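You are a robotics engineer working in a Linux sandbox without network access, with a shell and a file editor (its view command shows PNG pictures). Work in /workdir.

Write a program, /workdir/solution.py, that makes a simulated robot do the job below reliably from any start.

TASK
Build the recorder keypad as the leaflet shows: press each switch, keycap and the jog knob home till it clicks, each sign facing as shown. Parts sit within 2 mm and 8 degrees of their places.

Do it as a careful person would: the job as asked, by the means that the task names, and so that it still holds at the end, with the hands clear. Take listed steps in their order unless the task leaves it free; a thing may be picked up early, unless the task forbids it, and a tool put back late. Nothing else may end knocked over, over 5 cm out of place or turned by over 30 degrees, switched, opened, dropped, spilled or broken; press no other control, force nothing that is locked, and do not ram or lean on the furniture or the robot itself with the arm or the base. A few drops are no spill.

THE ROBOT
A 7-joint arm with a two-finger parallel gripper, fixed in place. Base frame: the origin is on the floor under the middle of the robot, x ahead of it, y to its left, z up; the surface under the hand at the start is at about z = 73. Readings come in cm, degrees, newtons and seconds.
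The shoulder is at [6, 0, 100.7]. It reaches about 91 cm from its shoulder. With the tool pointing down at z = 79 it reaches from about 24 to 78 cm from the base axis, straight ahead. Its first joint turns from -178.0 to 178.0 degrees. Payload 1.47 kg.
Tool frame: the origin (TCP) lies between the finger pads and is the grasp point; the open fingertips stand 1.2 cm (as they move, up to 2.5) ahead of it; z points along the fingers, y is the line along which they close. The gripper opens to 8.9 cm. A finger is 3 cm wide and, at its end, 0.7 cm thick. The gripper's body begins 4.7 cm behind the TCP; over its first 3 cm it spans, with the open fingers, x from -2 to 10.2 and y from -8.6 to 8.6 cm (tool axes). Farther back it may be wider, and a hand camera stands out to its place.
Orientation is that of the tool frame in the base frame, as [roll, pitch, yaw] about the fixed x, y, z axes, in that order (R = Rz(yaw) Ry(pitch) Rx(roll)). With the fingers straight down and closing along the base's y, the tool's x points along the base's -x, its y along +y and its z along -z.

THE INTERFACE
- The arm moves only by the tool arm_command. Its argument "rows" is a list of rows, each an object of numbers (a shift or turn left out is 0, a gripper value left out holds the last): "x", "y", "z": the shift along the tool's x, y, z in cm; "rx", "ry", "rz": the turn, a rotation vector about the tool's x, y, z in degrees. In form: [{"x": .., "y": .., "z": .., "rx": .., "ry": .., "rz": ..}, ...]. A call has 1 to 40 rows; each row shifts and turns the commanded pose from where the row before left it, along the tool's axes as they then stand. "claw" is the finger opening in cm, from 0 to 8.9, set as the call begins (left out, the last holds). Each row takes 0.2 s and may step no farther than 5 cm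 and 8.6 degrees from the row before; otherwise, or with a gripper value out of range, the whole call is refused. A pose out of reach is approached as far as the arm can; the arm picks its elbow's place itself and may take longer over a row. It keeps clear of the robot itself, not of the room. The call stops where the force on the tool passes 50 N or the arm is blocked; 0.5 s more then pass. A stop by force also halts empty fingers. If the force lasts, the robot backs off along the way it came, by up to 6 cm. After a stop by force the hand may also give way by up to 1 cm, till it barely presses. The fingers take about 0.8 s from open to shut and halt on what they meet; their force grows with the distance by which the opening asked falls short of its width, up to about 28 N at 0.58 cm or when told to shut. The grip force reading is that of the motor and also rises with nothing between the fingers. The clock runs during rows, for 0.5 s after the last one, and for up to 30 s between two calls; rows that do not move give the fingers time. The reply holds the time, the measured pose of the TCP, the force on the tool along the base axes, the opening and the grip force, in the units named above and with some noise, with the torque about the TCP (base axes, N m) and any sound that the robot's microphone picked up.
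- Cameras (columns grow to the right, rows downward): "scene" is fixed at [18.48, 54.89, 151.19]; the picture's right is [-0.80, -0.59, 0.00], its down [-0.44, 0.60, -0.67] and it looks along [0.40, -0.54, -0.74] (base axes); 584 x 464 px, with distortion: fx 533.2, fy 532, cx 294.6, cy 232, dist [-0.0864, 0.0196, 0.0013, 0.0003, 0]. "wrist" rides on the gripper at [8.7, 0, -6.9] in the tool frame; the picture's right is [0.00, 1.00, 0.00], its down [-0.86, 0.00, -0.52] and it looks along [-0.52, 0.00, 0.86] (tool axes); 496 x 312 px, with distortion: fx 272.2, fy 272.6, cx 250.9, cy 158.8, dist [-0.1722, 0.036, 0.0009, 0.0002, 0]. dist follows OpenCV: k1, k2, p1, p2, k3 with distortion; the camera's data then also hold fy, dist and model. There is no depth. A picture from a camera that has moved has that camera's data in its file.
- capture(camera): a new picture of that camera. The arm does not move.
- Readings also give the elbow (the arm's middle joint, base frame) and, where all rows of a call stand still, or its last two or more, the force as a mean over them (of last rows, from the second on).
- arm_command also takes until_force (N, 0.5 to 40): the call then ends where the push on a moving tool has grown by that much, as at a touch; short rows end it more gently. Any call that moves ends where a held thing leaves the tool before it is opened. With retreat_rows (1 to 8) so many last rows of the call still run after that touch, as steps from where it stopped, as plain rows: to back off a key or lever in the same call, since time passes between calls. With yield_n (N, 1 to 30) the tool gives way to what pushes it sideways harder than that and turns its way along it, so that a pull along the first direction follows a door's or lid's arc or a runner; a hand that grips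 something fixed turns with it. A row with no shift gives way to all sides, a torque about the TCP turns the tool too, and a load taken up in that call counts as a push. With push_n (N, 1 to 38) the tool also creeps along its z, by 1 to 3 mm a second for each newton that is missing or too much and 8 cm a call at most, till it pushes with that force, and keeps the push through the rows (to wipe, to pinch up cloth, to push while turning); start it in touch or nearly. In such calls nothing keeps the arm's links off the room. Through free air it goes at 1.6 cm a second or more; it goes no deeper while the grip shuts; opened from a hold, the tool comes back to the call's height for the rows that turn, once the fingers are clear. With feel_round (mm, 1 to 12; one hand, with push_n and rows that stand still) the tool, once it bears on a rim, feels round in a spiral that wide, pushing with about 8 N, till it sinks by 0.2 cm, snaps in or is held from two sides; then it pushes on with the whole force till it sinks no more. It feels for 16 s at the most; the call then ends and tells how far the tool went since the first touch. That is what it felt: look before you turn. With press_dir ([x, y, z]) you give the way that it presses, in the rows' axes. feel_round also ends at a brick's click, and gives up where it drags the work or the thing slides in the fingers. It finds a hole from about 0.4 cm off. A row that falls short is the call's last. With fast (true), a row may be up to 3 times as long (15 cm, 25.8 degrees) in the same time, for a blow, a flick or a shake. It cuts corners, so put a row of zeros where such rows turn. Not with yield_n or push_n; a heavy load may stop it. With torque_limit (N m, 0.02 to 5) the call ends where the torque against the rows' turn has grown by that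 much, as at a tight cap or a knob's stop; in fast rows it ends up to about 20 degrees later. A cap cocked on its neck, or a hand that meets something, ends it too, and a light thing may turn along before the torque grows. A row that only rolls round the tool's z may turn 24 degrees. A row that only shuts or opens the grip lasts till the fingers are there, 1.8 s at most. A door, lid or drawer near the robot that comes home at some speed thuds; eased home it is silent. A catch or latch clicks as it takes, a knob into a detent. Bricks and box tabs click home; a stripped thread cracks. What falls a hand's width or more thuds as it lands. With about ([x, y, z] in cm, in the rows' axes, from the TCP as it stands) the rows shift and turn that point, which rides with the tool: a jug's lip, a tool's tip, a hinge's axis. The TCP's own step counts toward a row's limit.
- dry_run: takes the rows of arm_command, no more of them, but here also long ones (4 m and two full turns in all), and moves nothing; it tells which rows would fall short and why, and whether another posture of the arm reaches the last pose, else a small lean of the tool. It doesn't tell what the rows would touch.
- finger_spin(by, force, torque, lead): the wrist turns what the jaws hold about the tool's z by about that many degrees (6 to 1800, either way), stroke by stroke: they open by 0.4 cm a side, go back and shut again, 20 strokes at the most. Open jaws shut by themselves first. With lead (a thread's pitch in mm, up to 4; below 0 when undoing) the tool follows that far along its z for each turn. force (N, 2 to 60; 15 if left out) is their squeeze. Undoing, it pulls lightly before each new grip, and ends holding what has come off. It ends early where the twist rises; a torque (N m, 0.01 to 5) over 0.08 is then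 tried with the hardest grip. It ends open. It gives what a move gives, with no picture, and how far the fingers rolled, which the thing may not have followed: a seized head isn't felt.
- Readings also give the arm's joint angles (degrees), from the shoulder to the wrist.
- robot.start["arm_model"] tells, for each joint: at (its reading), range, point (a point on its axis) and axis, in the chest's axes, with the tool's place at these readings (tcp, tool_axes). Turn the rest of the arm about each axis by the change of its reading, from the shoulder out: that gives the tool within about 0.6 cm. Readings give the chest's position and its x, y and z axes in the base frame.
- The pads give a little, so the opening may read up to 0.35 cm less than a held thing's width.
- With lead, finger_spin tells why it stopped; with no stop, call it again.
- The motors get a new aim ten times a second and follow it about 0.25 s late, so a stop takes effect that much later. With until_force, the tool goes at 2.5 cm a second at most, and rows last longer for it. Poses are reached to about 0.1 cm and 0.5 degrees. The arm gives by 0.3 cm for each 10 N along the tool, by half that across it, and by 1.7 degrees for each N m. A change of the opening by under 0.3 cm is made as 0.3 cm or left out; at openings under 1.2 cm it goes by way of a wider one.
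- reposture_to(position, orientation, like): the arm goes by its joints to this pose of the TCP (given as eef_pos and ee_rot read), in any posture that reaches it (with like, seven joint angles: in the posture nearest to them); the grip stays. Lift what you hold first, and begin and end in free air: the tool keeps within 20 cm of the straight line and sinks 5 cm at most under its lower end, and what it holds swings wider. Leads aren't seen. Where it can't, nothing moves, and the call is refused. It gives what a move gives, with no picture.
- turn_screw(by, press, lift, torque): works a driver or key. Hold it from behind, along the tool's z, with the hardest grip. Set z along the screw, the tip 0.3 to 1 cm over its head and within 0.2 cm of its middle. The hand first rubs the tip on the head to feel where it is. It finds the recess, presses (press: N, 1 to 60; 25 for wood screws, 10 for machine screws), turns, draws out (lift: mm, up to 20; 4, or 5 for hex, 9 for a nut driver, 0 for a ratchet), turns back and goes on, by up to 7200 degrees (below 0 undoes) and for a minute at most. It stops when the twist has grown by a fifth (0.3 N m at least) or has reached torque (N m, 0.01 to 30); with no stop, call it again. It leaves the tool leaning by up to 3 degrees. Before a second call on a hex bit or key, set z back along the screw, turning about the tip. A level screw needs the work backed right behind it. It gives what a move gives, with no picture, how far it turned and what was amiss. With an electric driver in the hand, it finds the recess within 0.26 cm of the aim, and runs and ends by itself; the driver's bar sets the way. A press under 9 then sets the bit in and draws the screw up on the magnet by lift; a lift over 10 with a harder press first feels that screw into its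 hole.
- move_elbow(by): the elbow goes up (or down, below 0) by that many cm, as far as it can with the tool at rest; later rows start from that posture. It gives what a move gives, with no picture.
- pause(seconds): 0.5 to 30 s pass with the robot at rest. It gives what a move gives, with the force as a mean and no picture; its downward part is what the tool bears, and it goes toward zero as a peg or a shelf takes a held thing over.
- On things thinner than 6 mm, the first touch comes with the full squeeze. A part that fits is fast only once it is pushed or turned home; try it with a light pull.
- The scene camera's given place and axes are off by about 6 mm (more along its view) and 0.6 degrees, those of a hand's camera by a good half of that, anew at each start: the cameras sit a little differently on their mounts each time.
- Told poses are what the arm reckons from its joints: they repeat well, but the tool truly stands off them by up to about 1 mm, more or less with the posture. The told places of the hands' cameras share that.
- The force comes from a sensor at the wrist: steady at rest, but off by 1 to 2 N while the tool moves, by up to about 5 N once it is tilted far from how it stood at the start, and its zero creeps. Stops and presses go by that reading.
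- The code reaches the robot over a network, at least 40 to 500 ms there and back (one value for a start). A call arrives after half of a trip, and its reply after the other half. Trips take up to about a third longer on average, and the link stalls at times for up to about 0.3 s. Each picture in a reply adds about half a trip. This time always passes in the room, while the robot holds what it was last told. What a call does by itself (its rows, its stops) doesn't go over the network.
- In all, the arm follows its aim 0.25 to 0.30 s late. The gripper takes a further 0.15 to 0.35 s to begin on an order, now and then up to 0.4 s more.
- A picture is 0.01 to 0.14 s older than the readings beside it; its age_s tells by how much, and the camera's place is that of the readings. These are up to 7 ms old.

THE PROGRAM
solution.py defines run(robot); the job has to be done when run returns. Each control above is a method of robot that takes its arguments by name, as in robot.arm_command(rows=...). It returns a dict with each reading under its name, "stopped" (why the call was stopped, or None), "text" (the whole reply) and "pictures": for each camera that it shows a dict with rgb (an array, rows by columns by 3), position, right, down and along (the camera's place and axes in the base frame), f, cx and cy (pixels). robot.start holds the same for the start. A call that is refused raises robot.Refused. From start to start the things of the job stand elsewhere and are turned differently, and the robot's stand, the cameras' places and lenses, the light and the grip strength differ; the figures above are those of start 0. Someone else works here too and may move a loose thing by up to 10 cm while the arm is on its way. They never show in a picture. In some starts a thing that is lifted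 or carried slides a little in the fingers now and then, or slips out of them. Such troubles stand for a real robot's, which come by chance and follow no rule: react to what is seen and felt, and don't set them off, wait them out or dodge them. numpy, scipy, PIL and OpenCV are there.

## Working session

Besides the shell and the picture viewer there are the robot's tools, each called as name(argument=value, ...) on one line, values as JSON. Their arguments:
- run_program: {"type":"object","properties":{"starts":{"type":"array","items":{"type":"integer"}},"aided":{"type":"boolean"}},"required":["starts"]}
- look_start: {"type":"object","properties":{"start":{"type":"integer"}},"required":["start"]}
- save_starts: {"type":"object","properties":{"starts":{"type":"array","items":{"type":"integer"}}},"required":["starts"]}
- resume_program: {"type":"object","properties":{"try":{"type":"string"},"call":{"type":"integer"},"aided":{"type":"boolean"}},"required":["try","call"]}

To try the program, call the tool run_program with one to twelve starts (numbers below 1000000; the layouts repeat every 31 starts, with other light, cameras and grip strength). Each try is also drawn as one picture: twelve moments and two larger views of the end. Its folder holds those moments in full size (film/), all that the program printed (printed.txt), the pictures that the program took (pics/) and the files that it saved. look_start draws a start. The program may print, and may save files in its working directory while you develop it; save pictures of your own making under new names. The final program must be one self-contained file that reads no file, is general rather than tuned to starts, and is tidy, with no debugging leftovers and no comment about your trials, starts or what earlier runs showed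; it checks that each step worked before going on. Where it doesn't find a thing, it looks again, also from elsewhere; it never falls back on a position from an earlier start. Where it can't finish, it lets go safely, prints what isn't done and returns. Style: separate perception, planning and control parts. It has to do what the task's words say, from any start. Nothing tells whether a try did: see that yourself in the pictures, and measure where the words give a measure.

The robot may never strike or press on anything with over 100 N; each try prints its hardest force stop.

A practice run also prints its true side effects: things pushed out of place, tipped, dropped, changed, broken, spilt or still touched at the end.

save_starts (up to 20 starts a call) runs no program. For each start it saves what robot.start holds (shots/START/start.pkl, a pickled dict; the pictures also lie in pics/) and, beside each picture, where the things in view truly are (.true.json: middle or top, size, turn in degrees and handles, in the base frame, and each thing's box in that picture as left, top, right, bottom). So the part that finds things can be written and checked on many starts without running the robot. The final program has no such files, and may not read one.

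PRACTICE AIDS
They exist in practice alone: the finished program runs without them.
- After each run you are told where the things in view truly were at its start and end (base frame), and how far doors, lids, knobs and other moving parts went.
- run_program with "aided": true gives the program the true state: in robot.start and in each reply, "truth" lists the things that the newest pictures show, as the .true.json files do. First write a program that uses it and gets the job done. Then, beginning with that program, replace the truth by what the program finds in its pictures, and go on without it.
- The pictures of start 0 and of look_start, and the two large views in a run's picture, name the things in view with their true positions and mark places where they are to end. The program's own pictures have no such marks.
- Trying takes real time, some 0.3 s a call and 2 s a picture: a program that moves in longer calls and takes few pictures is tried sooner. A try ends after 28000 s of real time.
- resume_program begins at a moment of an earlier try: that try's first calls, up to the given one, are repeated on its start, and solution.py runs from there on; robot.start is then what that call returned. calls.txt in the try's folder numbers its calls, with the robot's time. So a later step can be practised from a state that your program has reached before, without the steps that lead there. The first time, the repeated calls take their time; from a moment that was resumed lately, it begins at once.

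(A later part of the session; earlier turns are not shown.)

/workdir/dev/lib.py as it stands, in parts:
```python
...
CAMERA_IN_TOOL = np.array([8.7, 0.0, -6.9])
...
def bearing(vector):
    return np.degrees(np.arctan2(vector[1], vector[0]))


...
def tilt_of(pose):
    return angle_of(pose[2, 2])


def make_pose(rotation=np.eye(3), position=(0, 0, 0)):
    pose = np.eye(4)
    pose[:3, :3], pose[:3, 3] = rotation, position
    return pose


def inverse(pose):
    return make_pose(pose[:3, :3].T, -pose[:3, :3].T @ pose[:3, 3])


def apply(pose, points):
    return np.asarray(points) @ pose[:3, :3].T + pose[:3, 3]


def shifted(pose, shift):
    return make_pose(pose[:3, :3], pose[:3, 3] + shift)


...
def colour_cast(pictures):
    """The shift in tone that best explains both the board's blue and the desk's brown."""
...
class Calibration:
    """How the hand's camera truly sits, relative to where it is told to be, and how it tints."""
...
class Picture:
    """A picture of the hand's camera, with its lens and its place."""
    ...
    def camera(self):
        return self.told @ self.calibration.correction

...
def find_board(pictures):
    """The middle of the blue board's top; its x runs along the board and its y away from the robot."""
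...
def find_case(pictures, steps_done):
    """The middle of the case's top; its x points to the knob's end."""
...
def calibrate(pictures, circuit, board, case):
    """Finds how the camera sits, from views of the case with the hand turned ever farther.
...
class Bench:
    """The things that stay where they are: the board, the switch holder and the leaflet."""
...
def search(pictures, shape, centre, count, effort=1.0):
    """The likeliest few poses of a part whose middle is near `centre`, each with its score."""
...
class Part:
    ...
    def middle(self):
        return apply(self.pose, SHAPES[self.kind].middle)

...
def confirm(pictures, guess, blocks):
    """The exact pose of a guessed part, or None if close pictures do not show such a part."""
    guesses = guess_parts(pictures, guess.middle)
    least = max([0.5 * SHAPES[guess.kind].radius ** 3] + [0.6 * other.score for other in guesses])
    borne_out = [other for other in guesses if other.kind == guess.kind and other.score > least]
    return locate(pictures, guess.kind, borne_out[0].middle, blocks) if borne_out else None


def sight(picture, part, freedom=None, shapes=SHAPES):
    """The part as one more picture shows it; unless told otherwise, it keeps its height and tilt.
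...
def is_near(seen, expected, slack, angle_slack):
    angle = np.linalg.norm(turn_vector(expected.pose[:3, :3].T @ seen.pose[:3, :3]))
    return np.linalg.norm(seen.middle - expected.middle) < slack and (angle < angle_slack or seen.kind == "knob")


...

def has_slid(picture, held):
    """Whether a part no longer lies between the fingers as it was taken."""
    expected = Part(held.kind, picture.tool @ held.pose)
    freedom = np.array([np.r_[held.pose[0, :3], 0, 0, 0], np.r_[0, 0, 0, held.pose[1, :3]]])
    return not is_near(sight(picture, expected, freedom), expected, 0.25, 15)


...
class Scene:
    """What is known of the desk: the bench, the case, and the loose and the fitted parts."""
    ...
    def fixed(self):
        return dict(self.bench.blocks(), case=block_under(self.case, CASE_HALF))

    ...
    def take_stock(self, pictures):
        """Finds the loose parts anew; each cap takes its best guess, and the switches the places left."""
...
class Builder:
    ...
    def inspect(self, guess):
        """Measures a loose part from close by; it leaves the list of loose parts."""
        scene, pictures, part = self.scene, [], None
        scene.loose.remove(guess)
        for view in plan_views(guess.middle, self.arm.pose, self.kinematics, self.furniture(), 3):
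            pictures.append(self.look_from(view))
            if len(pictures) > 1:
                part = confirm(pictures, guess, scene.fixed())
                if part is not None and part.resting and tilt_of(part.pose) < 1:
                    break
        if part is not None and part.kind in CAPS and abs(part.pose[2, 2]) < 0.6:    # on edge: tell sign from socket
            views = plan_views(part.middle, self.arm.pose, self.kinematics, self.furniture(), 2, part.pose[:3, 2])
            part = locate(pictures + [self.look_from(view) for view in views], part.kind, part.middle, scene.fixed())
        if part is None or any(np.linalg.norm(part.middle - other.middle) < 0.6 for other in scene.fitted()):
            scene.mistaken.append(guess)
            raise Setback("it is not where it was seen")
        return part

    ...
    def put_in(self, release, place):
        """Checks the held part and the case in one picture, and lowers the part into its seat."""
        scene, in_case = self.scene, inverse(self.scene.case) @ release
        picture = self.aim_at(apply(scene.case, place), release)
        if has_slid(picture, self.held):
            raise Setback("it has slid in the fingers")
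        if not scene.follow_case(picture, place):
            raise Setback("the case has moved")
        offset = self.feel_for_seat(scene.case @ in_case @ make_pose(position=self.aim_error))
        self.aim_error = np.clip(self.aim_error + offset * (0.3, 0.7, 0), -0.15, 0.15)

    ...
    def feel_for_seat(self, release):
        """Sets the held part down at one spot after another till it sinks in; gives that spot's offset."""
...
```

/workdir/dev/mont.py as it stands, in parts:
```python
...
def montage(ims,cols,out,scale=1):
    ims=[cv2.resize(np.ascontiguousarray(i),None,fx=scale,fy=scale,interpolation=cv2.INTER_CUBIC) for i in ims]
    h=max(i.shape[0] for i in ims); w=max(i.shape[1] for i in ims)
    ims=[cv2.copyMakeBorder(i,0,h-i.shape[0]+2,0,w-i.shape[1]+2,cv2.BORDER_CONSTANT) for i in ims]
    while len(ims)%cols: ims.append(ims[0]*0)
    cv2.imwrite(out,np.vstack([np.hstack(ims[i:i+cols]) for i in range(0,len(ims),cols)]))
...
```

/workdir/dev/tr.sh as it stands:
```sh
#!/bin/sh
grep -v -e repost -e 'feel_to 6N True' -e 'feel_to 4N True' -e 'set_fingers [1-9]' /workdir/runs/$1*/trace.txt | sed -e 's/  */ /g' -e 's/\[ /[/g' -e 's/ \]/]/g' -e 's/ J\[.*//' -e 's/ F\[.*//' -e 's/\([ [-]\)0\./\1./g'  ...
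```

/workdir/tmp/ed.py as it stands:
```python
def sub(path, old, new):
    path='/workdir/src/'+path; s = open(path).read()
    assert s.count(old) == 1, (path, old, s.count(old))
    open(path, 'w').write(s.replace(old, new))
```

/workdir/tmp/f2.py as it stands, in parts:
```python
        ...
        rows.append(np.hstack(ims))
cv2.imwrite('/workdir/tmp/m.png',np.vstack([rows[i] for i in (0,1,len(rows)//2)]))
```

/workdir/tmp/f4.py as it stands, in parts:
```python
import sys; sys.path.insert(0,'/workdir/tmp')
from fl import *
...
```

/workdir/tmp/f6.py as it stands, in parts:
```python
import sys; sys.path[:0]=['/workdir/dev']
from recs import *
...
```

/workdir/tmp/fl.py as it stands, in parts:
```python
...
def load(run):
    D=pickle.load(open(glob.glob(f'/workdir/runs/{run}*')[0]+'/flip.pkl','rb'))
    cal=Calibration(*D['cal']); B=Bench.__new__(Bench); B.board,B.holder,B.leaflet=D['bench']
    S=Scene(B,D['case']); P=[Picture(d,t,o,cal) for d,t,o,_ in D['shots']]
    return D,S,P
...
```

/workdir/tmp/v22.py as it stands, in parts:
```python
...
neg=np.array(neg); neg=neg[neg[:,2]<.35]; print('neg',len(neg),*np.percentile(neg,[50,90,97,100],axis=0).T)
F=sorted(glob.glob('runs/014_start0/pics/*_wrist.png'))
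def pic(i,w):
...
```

```bash
cd /workdir && python - <<'E'
import pickle, numpy as np
D=pickle.load(open('runs/036_start142/flip.pkl','rb')); L=D['bench'][2]; print('036 first survey: leaflet foot',L[:3,3].round(2),np.degrees(np.arctan2(L[1,0],L[0,0])).round(1),'board',D['bench'][0][:3,3].round(2))
s,rec,kept=pickle.load(open('runs/037_start142/rec.pkl','rb')); B=kept[0]['bench']; L=B[2]; print('037 first survey: leaflet foot',L[:3,3].round(2),np.degrees(np.arctan2(L[1,0],L[0,0])).round(1),'board',B[0][:3,3].round(2))
seen=[(i,tuple(t['centre']),t['yaw']) for i,(n,k,r) in enumerate(rec) if isinstance(r,dict) for t in r.get('truth') or [] if 'leaflet' in t['name']]
print(seen[:2],seen[-1:], {x[1:] for x in seen})
E
sh dev/ts.sh 037 | grep swi4; sh dev/tr.sh 037 | sed -n '/ATTEMPT switch 4/,/ATTEMPT switch 5/p' | cut -c1-170 | head -70
```

```text
036 first survey: leaflet foot [79.27  2.7  73.  ] -0.7 board [60.    2.17 73.8 ]
037 first survey: leaflet foot [79.25  2.7  73.  ] -0.6 board [60.01  2.17 73.8 ]
[(99, (88.6, 2.6, 86.3), -91.0), (100, (88.6, 2.6, 86.3), -91.0)] [(106, (88.6, 2.6, 86.3), -91.0)] {((88.6, 2.6, 86.3), -91.0)}
160 992s p39 swi4: C2(T0r s5.5)T0 fit(h-1>90 0>0 o2.46) S(.02,1,2.5) g1.55 H(.13,2,1.6) case.93 case.89 <-1,1,35> <0,12,35> <-2,-3,37> <2,5,35> <1,-27,37> <2,-23,36> <1,-7,35> <4,-2,34> <-13,-9,34> <-14,-2,33> <22,2,26> <18,1,-2> S(.15,0,1.3) f2=-.54 snap@14
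[160 992s p39] ATTEMPT switch 4
[164 997s p41] confirm 2 switch[64.18 -14.08 74.82] y-1 T0r s5.5 | err[-.02 -.08 .02] y180 T0 [73.8, 75.8] 
[164 997s p41] plan_fitting h-1>90 lean0>0 w1.56 o2.46 in[.3 . 3.47] T>0 at[59.61 3.31] 
[166 1001s p42] sight d[.02 .01 -.] a0.7 s2.48 | err[-. -.1 .02] y180 T0 [73.8, 75.8] 
[171 1010s p42] set_fingers .00>1.55
[174 1016s p43] sight HAND d[-.13 . .] a2.1 s1.63 | err[-.04 -.1 .02] y-91 T2 [78.7, 80.8] 
[174 1016s p43] fit_edges 1 [59.03 2.18 76.] y-90.0 T0.2 d[.02 .01 -.] share .93 
[174 1016s p43] fit_edges 1 [59. 2.17 76.] y-90.0 T0.2 d[.01 -.02 -.] share .89 
[177 1023s p43] feel_to 2.5N False e[-.01 .01 -.95]
[177 1023s p43] offset_from [-.01 .01 .35]
[178 1025s p43] offset_from [-. .12 .35]
[183 1033s p43] feel_to 2.5N False e[-.02 .01 -.97]
[183 1033s p43] offset_from [-.02 -.03 .37]
[184 1035s p43] offset_from [.02 .05 .35]
[186 1038s p43] feel_to 2.5N False e[.01 -.17 -.97]
[186 1038s p43] offset_from [.01 -.27 .37]
[187 1040s p43] offset_from [.02 -.23 .36]
[192 1048s p43] feel_to 2.5N False e[.01 .01 -.95]
[192 1048s p43] offset_from [.01 -.07 .35]
[193 1050s p43] offset_from [.04 -.02 .34]
[196 1055s p43] feel_to 2.5N False e[-.01 -.05 -.94]
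[196 1055s p43] offset_from [-.13 -.09 .34]
[197 1057s p43] offset_from [-.14 -.02 .33]
[201 1064s p43] feel_to 2.5N False e[.04 .02 -.86]
[201 1064s p43] offset_from [.22 .02 .26]
[202 1066s p43] offset_from [.18 .01 -.02]
[206 1071s p44] sight d[-.15 .01 -.] a0.0 s1.27 | err[-.02 -.09 -.03] y-90 T0 [75.3, 77.3] 
[208 1076s p44] feel_to 2N False e[-.04 .03 -.54]
[210 1080s p44] heard snap 14
[211 1082s p44] ATTEMPT switch 5
```

```bash
cd /workdir && python - <<'E'
import re,glob,numpy as np
R=[]
for f in sorted(glob.glob('runs/0[23]*/trace.txt')):
    if int(f[5:8])<21: continue
    for blk in open(f).read().split('ATTEMPT')[1:]:
        m=re.search(r'sight HAND d\[([^\]]*)\] a([\d.]+) s([\d.]+)',blk)
        if not m or 'snap' not in blk: continue
        after=re.search(r'sight +d\[([^\]]*)\]',blk[m.end():]); offs=re.findall(r'offset_from \[([^\]]*)\]',blk[m.end():])
        if after and offs: R.append((blk.split()[0]=='switch',blk.split()[0]=='jog',float(m[1].split()[0]),float(m[3]),float(after[1].split()[0]),float(offs[-1].split()[0]),float(m[2])))
R=np.array(R)
for name,M in (('switch',R[R[:,0]>0]),('cap',R[(R[:,0]==0)&(R[:,1]==0)]),('knob',R[R[:,1]>0])):
    for lo in (0,1.3):
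        N=M[M[:,3]>lo]
        if len(N)>2: print(name,lo,len(N),'hand mean/sd',N[:,2].mean().round(3),N[:,2].std().round(3),'seated mean/sd',N[:,4].mean().round(3),N[:,4].std().round(3),'corr',np.corrcoef(N[:,2],N[:,4])[0,1].round(2),'slope',np.polyfit(N[:,2],N[:,4],1).round(2))
E
```

```text
switch 0 60 hand mean/sd -0.011 0.077 seated mean/sd -0.005 0.06 corr 0.7 slope [0.55 0.  ]
switch 1.3 24 hand mean/sd -0.005 0.066 seated mean/sd -0.002 0.062 corr 0.69 slope [0.65 0.  ]
cap 0 60 hand mean/sd -0.028 0.076 seated mean/sd -0.019 0.049 corr 0.6 slope [ 0.39 -0.01]
cap 1.3 23 hand mean/sd -0.02 0.084 seated mean/sd -0.017 0.055 corr 0.66 slope [ 0.43 -0.01]
knob 0 10 hand mean/sd -0.073 0.035 seated mean/sd -0.015 0.057 corr 0.56 slope [0.91 0.05]
knob 1.3 6 hand mean/sd -0.085 0.029 seated mean/sd -0.017 0.066 corr 0.98 slope [2.26 0.18]
```

```bash
cd /workdir && python - <<'E'
import sys; sys.path.insert(0,'tmp')
from ed import sub
sub('c_search.py','''def has_slid(picture, held):
    """Whether a part no longer lies between the fingers as it was taken."""
''','''def slide_of(picture, held):
    """How far a held part has slid across the pads (tool axes); None if it no longer lies about as it was taken.

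    Little of it shows between the fingers, so the picture counts half.
    """
''')
sub('c_search.py','''    return not is_near(sight(picture, expected, freedom), expected, 0.25, 15)
''','''    seen = sight(picture, expected, freedom)
    return (seen.middle - expected.middle) @ picture.tool[:3, :3] / 2 if is_near(seen, expected, 0.25, 15) else None
''')
sub('h_job.py','''        if has_slid(picture, self.held):
''','''        if (slide := slide_of(picture, self.held)) is None:
''')
sub('h_job.py','''        offset = self.feel_for_seat(scene.case @ in_case @ make_pose(position=self.aim_error))
''','''        self.held.pose = shifted(self.held.pose, slide)
        offset = self.feel_for_seat(scene.case @ in_case @ make_pose(position=self.aim_error - slide))
''')
E
sh dev/build.sh final; cat > tmp/replay.py <<'E'
import sys, glob, json; sys.path.insert(0,'/workdir/dev')
from lib import *
def replay(run):
    d=glob.glob(f'/workdir/runs/{run}*')[0]+'/pics/'; cal=Calibration()
    N=sorted(int(f.split('/')[-1].split('_')[0]) for f in glob.glob(d+'*_wrist.png'))[1:]
    inT=make_pose(Rotation.from_matrix(np.column_stack([[0,1,0],[-.856,0,-.517],[-.517,0,.856]])).as_matrix(),CAMERA_IN_TOOL)
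    def pic(n,w=0):
        j=json.load(open(d+f'{n:03d}_wrist.json')); j['rgb']=cv2.imread(d+f'{n:03d}_wrist.png')[...,::-1]
        told=make_pose(np.column_stack([j['right'],j['down'],j['along']]),j['position'])
        return Picture(j,told@inverse(inT),w,cal)
    P=[pic(n) for n in N[:18]]; k=sum(p.told[2,3]>108 for p in P)
    over,pics,circ=P[:k],P[k:k+8],P[k+8:k+14]; cal.cast=colour_cast(over)
    board,case=find_board(over+pics),find_case(over+pics,0); case=calibrate(pics,circ,board,case); cal.margin=3
    return Scene(Bench(over+pics,board),case),pic,N
E
python - <<'E'
import sys; sys.path.insert(0,'/workdir/tmp')
from replay import *
S,pic,N=replay('034_start117'); S.steps_done=6
S.take_stock([pic(n) for n in (428,430,432,434,436,438,440,442)])
g=[p for p in S.loose if p.kind=='white'][0]
V=[pic(n) for n in (445,447,449)]; r=confirm(V,g,S.fixed()); print('on edge:',r.middle.round(1),round(tilt_of(r.pose)),'sign faces camera 447:',(V[1].camera[:3,3]-r.middle)@r.pose[:3,2]>0)
S.take_stock([pic(n) for n in range(583,598,2)]); g=[p for p in S.loose if p.kind=='white'][0]
r=confirm([pic(599),pic(601)],g,S.fixed()); print('on its head:',r.middle.round(1),round(tilt_of(r.pose)),r.resting)
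E
awk '{ if (length($0) > 120) print FILENAME": "FNR }' solution.py; grep -c has_slid solution.py
```

```text
on edge: [47.4 15.2 73.9] 90 sign faces camera 447: False
on its head: [47.7  4.4 73.6] 180 True
0
```

```bash
cd /workdir && cp solution.py dev/final_v2.py; grep -n -i -E "trace|truth|debug|pickle|open\(|imwrite" solution.py
```

```text
(no output)
```

run_program(starts=[113,94,104,103,101])

```text
start 113: the program ran to its end; ended at 921 s after 604 calls; force stops 0; side effects: none; picture: runs/038_start113/film.png
truly, at the start (base frame, cm): keypad case middle [64.0, 12.3, 75.4], turned -90.0 degrees; key switch middle [71.5, 31.9, 74.8], turned 178.0 degrees; key switch middle [72.9, 27.3, 74.8], turned -29.0 degrees; key switch middle [80.5, 6.9, 73.9], turned -163.0 degrees; key switch middle [74.8, -8.8, 74.8], turned 1.0 degrees; key switch middle [72.6, -3.4, 74.8], turned 2.0 degrees; key switch middle [70.3, 12.7, 74.8], turned -57.0 degrees; white keycap middle [68.8, -1.0, 74.3], turned -122.0 degrees; blue keycap middle [52.2, 38.7, 74.0], turned 100.0 degrees; black keycap middle [62.5, 30.5, 74.3], turned 77.0 degrees; green keycap middle [50.1, -9.6, 73.5], turned 14.0 degrees; yellow keycap middle [79.5, 16.0, 73.5], turned -162.0 degrees; red keycap middle [61.7, -15.3, 74.3], turned 97.0 degrees; jog knob middle [67.2, 37.1, 74.5], turned 27.0 degrees
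truly, at the end (base frame, cm): keypad case middle [64.1, 12.3, 75.4], turned -90.0 degrees; key switch middle [64.7, 8.9, 76.2], turned 90.0 degrees; white keycap middle [64.7, 20.9, 77.4], turned -90.0 degrees; blue keycap middle [64.7, 18.5, 77.4], turned -90.0 degrees; black keycap middle [64.7, 16.1, 77.4], turned 90.0 degrees; green keycap middle [64.7, 13.7, 77.4], turned -90.0 degrees; yellow keycap middle [64.7, 11.3, 77.4], turned -91.0 degrees; red keycap middle [64.7, 8.9, 77.4], turned 180.0 degrees; jog knob middle [64.3, 4.7, 76.8], turned 22.0 degrees; blue work board middle [65.0, 12.3, 73.4], turned -90.0 degrees; switch holder middle [73.5, 12.3, 74.4], turned -90.0 degrees; orange patch plug middle [78.2, -13.9, 73.6], turned 180.0 degrees; keypad leaflet middle [92.3, 11.4, 86.3], turned -91.0 degrees; orange patch plug middle [82.4, -13.9, 73.6], turned 180.0 degrees; blue patch plug middle [86.6, -13.9, 73.6], turned 180.0 degrees; blue patch plug middle [90.8, -13.9, 73.6], turned 180.0 degrees
The keypad is built: all 13 parts clicked home.

start 94: the program ran to its end; ended at 1054 s after 543 calls; force stops 0; side effects: none; picture: runs/038_start94/film.png
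truly, at the start (base frame, cm): keypad case middle [59.0, 7.3, 75.4], turned -90.0 degrees; key switch middle [71.4, 27.8, 74.8], turned 37.0 degrees; key switch middle [66.0, -10.6, 74.8], turned -153.0 degrees; key switch middle [62.5, -12.4, 74.8], turned 125.0 degrees; key switch middle [67.3, 28.7, 74.8], turned -115.0 degrees; key switch middle [67.1, -6.9, 74.8], turned 165.0 degrees; key switch middle [71.8, 12.2, 74.8], turned 57.0 degrees; white keycap middle [72.5, -13.0, 74.1], turned 63.0 degrees; blue keycap middle [57.5, 25.6, 74.3], turned 55.0 degrees; black keycap middle [62.9, 33.8, 74.3], turned -50.0 degrees; green keycap middle [54.3, -21.5, 74.3], turned -155.0 degrees; yellow keycap middle [61.8, 26.3, 74.3], turned 21.0 degrees; red keycap middle [58.0, -10.9, 74.3], turned -96.0 degrees; jog knob middle [47.6, 30.7, 74.5], turned -179.0 degrees; blue work board middle [60.0, 7.3, 73.4], turned -90.0 degrees; switch holder middle [68.5, 7.3, 74.4], turned -90.0 degrees
truly, at the end (base frame, cm): keypad case middle [59.1, 7.3, 75.4], turned -90.0 degrees; key switch middle [59.7, 6.3, 76.2], turned -90.0 degrees; key switch middle [59.7, 3.9, 76.2], turned 180.0 degrees; white keycap middle [59.7, 15.9, 77.4], turned -90.0 degrees; blue keycap middle [59.7, 13.5, 77.4], turned -90.0 degrees; black keycap middle [59.7, 11.1, 77.4], turned 0.0 degrees; green keycap middle [59.7, 8.7, 77.4], turned -92.0 degrees; yellow keycap middle [59.7, 6.3, 77.4], turned 90.0 degrees; red keycap middle [59.7, 3.9, 77.4], turned 0.0 degrees; jog knob middle [59.3, -0.3, 76.8], turned 18.0 degrees; blue work board middle [60.0, 7.3, 73.4], turned -90.0 degrees; switch holder middle [68.5, 7.3, 74.4], turned -90.0 degrees; orange patch plug middle [73.2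, -18.9, 73.6], turned 180.0 degrees; keypad leaflet middle [88.1, 6.5, 86.3], turned -92.0 degrees; orange patch plug middle [77.4, -18.9, 73.6], turned 180.0 degrees; blue patch plug middle [81.6, -18.9, 73.6], turned 180.0 degrees
switch 3: it slipped out of the fingers; looking again
white keycap: it slipped out of the fingers; looking again
The keypad is built: all 13 parts clicked home.

start 104: the program ran to its end; ended at 887 s after 597 calls; force stops 0; side effects: none; picture: runs/038_start104/film.png
truly, at the start (base frame, cm): keypad case middle [59.0, 12.3, 75.4], turned -90.0 degrees; key switch middle [60.3, -3.2, 74.8], turned -25.0 degrees; key switch middle [68.2, -6.7, 74.8], turned 34.0 degrees; key switch middle [74.9, 3.8, 73.9], turned -7.0 degrees; key switch middle [60.0, -6.8, 74.8], turned 66.0 degrees; key switch middle [74.2, 15.2, 73.9], turned -89.0 degrees; key switch middle [65.7, 32.8, 74.8], turned 147.0 degrees; white keycap middle [72.9, 0.3, 74.0], turned 112.0 degrees; blue keycap middle [48.4, 37.6, 74.3], turned -95.0 degrees; black keycap middle [58.6, 37.2, 74.3], turned 143.0 degrees; green keycap middle [50.7, -13.1, 74.3], turned -148.0 degrees; yellow keycap middle [64.3, 28.6, 74.3], turned -169.0 degrees; red keycap middle [51.2, -5.8, 74.3], turned 123.0 degrees; jog knob middle [56.3, 32.0, 74.5], turned -174.0 degrees
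truly, at the end (base frame, cm): keypad case middle [59.1, 12.3, 75.4], turned -90.0 degrees; key switch middle [59.7, 18.5, 76.2], turned 90.0 degrees; white keycap middle [59.7, 20.9, 77.4], turned -91.0 degrees; blue keycap middle [59.7, 18.5, 77.4], turned -90.0 degrees; black keycap middle [59.7, 16.1, 77.4], turned 180.0 degrees; green keycap middle [59.7, 13.7, 77.4], turned -90.0 degrees; yellow keycap middle [59.7, 11.3, 77.4], turned -90.0 degrees; red keycap middle [59.7, 8.9, 77.4], turned 180.0 degrees; jog knob middle [59.2, 4.7, 76.8], turned -174.0 degrees; blue work board middle [60.0, 12.3, 73.4], turned -90.0 degrees; switch holder middle [68.5, 12.3, 74.4], turned -90.0 degrees; keypad leaflet middle [86.0, 11.4, 86.3], turned -91.0 degrees; orange patch plug middle [73.2, -13.9, 73.6], turned 180.0 degrees; orange patch plug middle [77.4, -13.9, 73.6], turned 180.0 degrees; blue patch plug middle [81.6, -13.9, 73.6], turned 180.0 degrees; orange patch lead middle [75.3, -23.9, 73.3]
The keypad is built: all 13 parts clicked home.

start 103: the program ran to its end; ended at 829 s after 543 calls; force stops 0; side effects: none; picture: runs/038_start103/film.png
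truly, at the start (base frame, cm): keypad case middle [59.0, 2.3, 75.4], turned -90.0 degrees; key switch middle [66.3, 22.9, 74.8], turned -108.0 degrees; key switch middle [71.9, -15.1, 74.8], turned -176.0 degrees; key switch middle [74.5, 5.5, 74.0], turned -127.0 degrees; key switch middle [73.6, 18.6, 73.8], turned 165.0 degrees; key switch middle [75.2, -0.1, 74.0], turned 162.0 degrees; key switch middle [75.1, 15.5, 74.0], turned 73.0 degrees; white keycap middle [75.0, 10.1, 73.5], turned -76.0 degrees; blue keycap middle [58.0, 22.4, 74.3], turned -138.0 degrees; black keycap middle [59.5, 27.2, 74.3], turned 83.0 degrees; green keycap middle [51.8, -25.2, 74.3], turned -154.0 degrees; yellow keycap middle [67.3, 19.1, 74.3], turned 172.0 degrees; red keycap middle [70.7, -20.9, 74.3], turned -89.0 degrees; jog knob middle [46.3, 22.2, 74.2], turned -109.0 degrees; orange patch plug middle [73.2, -23.9, 73.6], turned 180.0 degrees
truly, at the end (base frame, cm): keypad case middle [59.1, 2.3, 75.4], turned -90.0 degrees; key switch middle [59.7, -1.1, 76.2], turned 90.0 degrees; white keycap middle [59.7, 10.9, 77.4], turned -90.0 degrees; blue keycap middle [59.7, 8.5, 77.4], turned -90.0 degrees; black keycap middle [59.7, 6.1, 77.4], turned 90.0 degrees; green keycap middle [59.7, 3.7, 77.4], turned -89.0 degrees; yellow keycap middle [59.7, 1.3, 77.4], turned 90.0 degrees; red keycap middle [59.7, -1.1, 77.4], turned -90.0 degrees; jog knob middle [59.3, -5.3, 76.8], turned 107.0 degrees; blue work board middle [60.0, 2.3, 73.4], turned -90.0 degrees; switch holder middle [68.5, 2.3, 74.4], turned -90.0 degrees; keypad leaflet middle [87.5, 2.3, 86.3], turned -90.0 degrees; orange patch lead middle [75.3, -33.9, 73.3]; yellow patch plug middle [90.0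, -23.9, 73.6], turned 180.0 degrees; green patch plug middle [73.2, 28.3, 73.6], turned 180.0 degrees; green patch plug middle [77.4, 28.3, 73.6], turned 180.0 degrees
white keycap: it has slid in the fingers; looking again
The keypad is built: all 13 parts clicked home.

start 101: the program ran to its end; ended at 780 s after 447 calls; force stops 0; side effects: none; picture: runs/038_start101/film.png
truly, at the start (base frame, cm): keypad case middle [59.0, 12.3, 75.4], turned -90.0 degrees; key switch middle [75.5, 9.0, 74.0], turned -166.0 degrees; key switch middle [70.0, -7.6, 74.8], turned 38.0 degrees; key switch middle [70.3, -3.2, 74.8], turned -155.0 degrees; key switch middle [74.1, 3.0, 74.0], turned 175.0 degrees; key switch middle [67.9, 30.6, 74.8], turned -92.0 degrees; key switch middle [60.6, -3.3, 74.8], turned -116.0 degrees; white keycap middle [63.4, -9.5, 74.3], turned -55.0 degrees; blue keycap middle [49.0, 33.8, 74.3], turned 112.0 degrees; black keycap middle [64.1, 35.9, 74.3], turned -135.0 degrees; green keycap middle [51.5, -10.2, 74.3], turned 8.0 degrees; yellow keycap middle [74.6, 14.5, 73.5], turned 123.0 degrees; red keycap middle [47.2, -6.9, 73.9], turned -178.0 degrees; jog knob middle [55.4, 38.6, 74.5], turned -45.0 degrees; blue work board middle [60.0, 12.3, 73.4], turned -90.0 degrees; switch holder middle [68.5, 12.3, 74.4], turned -90.0 degrees
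truly, at the end (base frame, cm): keypad case middle [59.0, 12.3, 75.4], turned -90.0 degrees; key switch middle [59.6, 20.9, 76.2], turned -90.0 degrees; white keycap middle [59.6, 20.9, 77.4], turned -90.0 degrees; blue keycap middle [59.6, 18.5, 77.4], turned -90.0 degrees; black keycap middle [59.6, 16.1, 77.4], turned -90.0 degrees; green keycap middle [59.6, 13.7, 77.4], turned -90.0 degrees; yellow keycap middle [59.6, 11.3, 77.4], turned 90.0 degrees; red keycap middle [59.7, 8.9, 77.4], turned -90.0 degrees; jog knob middle [59.3, 4.7, 76.8], turned -40.0 degrees; blue work board middle [60.0, 12.3, 73.4], turned -90.0 degrees; switch holder middle [68.5, 12.3, 74.4], turned -90.0 degrees; orange patch plug middle [73.2, -13.9, 73.6], turned 180.0 degrees; keypad leaflet middle [87.5, 12.3, 86.3], turned -90.0 degrees; orange patch plug middle [77.4, -13.9, 73.6], turned 180.0 degrees; blue patch plug middle [81.6, -13.9, 73.6], turned 180.0 degrees; blue patch plug middle [85.8, -13.9, 73.6], turned 180.0 degrees
The keypad is built: all 13 parts clicked home.
```

```bash
cd /workdir; python - <<'E'
import sys; sys.path.insert(0,'/workdir/tmp')
from replay import *
ims=[]
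for s in (113,94,104,103,101):
    S,pic,N=replay(f'038_start{s}'); L=S.bench.leaflet
    print(s,'leaflet middle from the first survey',apply(L,[9.33,0,0])[:2].round(1),round(bearing(L[:3,0])-90,1))
    f=sorted(glob.glob(f'runs/038_start{s}/film/*'))[-1]; ims.append(cv2.imread(f))
    ims.append(cv2.imread(f'runs/038_start{s}/pics/{N[-1]:03d}_wrist.png'))
sys.path.insert(0,'dev'); from mont import montage
montage(ims[0::2][:3]+ims[1::2][:3],3,'tmp/m.png',0.9)
E
```

```text
113 leaflet middle from the first survey [92.3 11.6] -90.9
94 leaflet middle from the first survey [88.1  6.6] -91.9
104 leaflet middle from the first survey [85.8 11.3] -90.8
103 leaflet middle from the first survey [87.5  1.8] -90.0
101 leaflet middle from the first survey [87.4 12. ] -90.1
```

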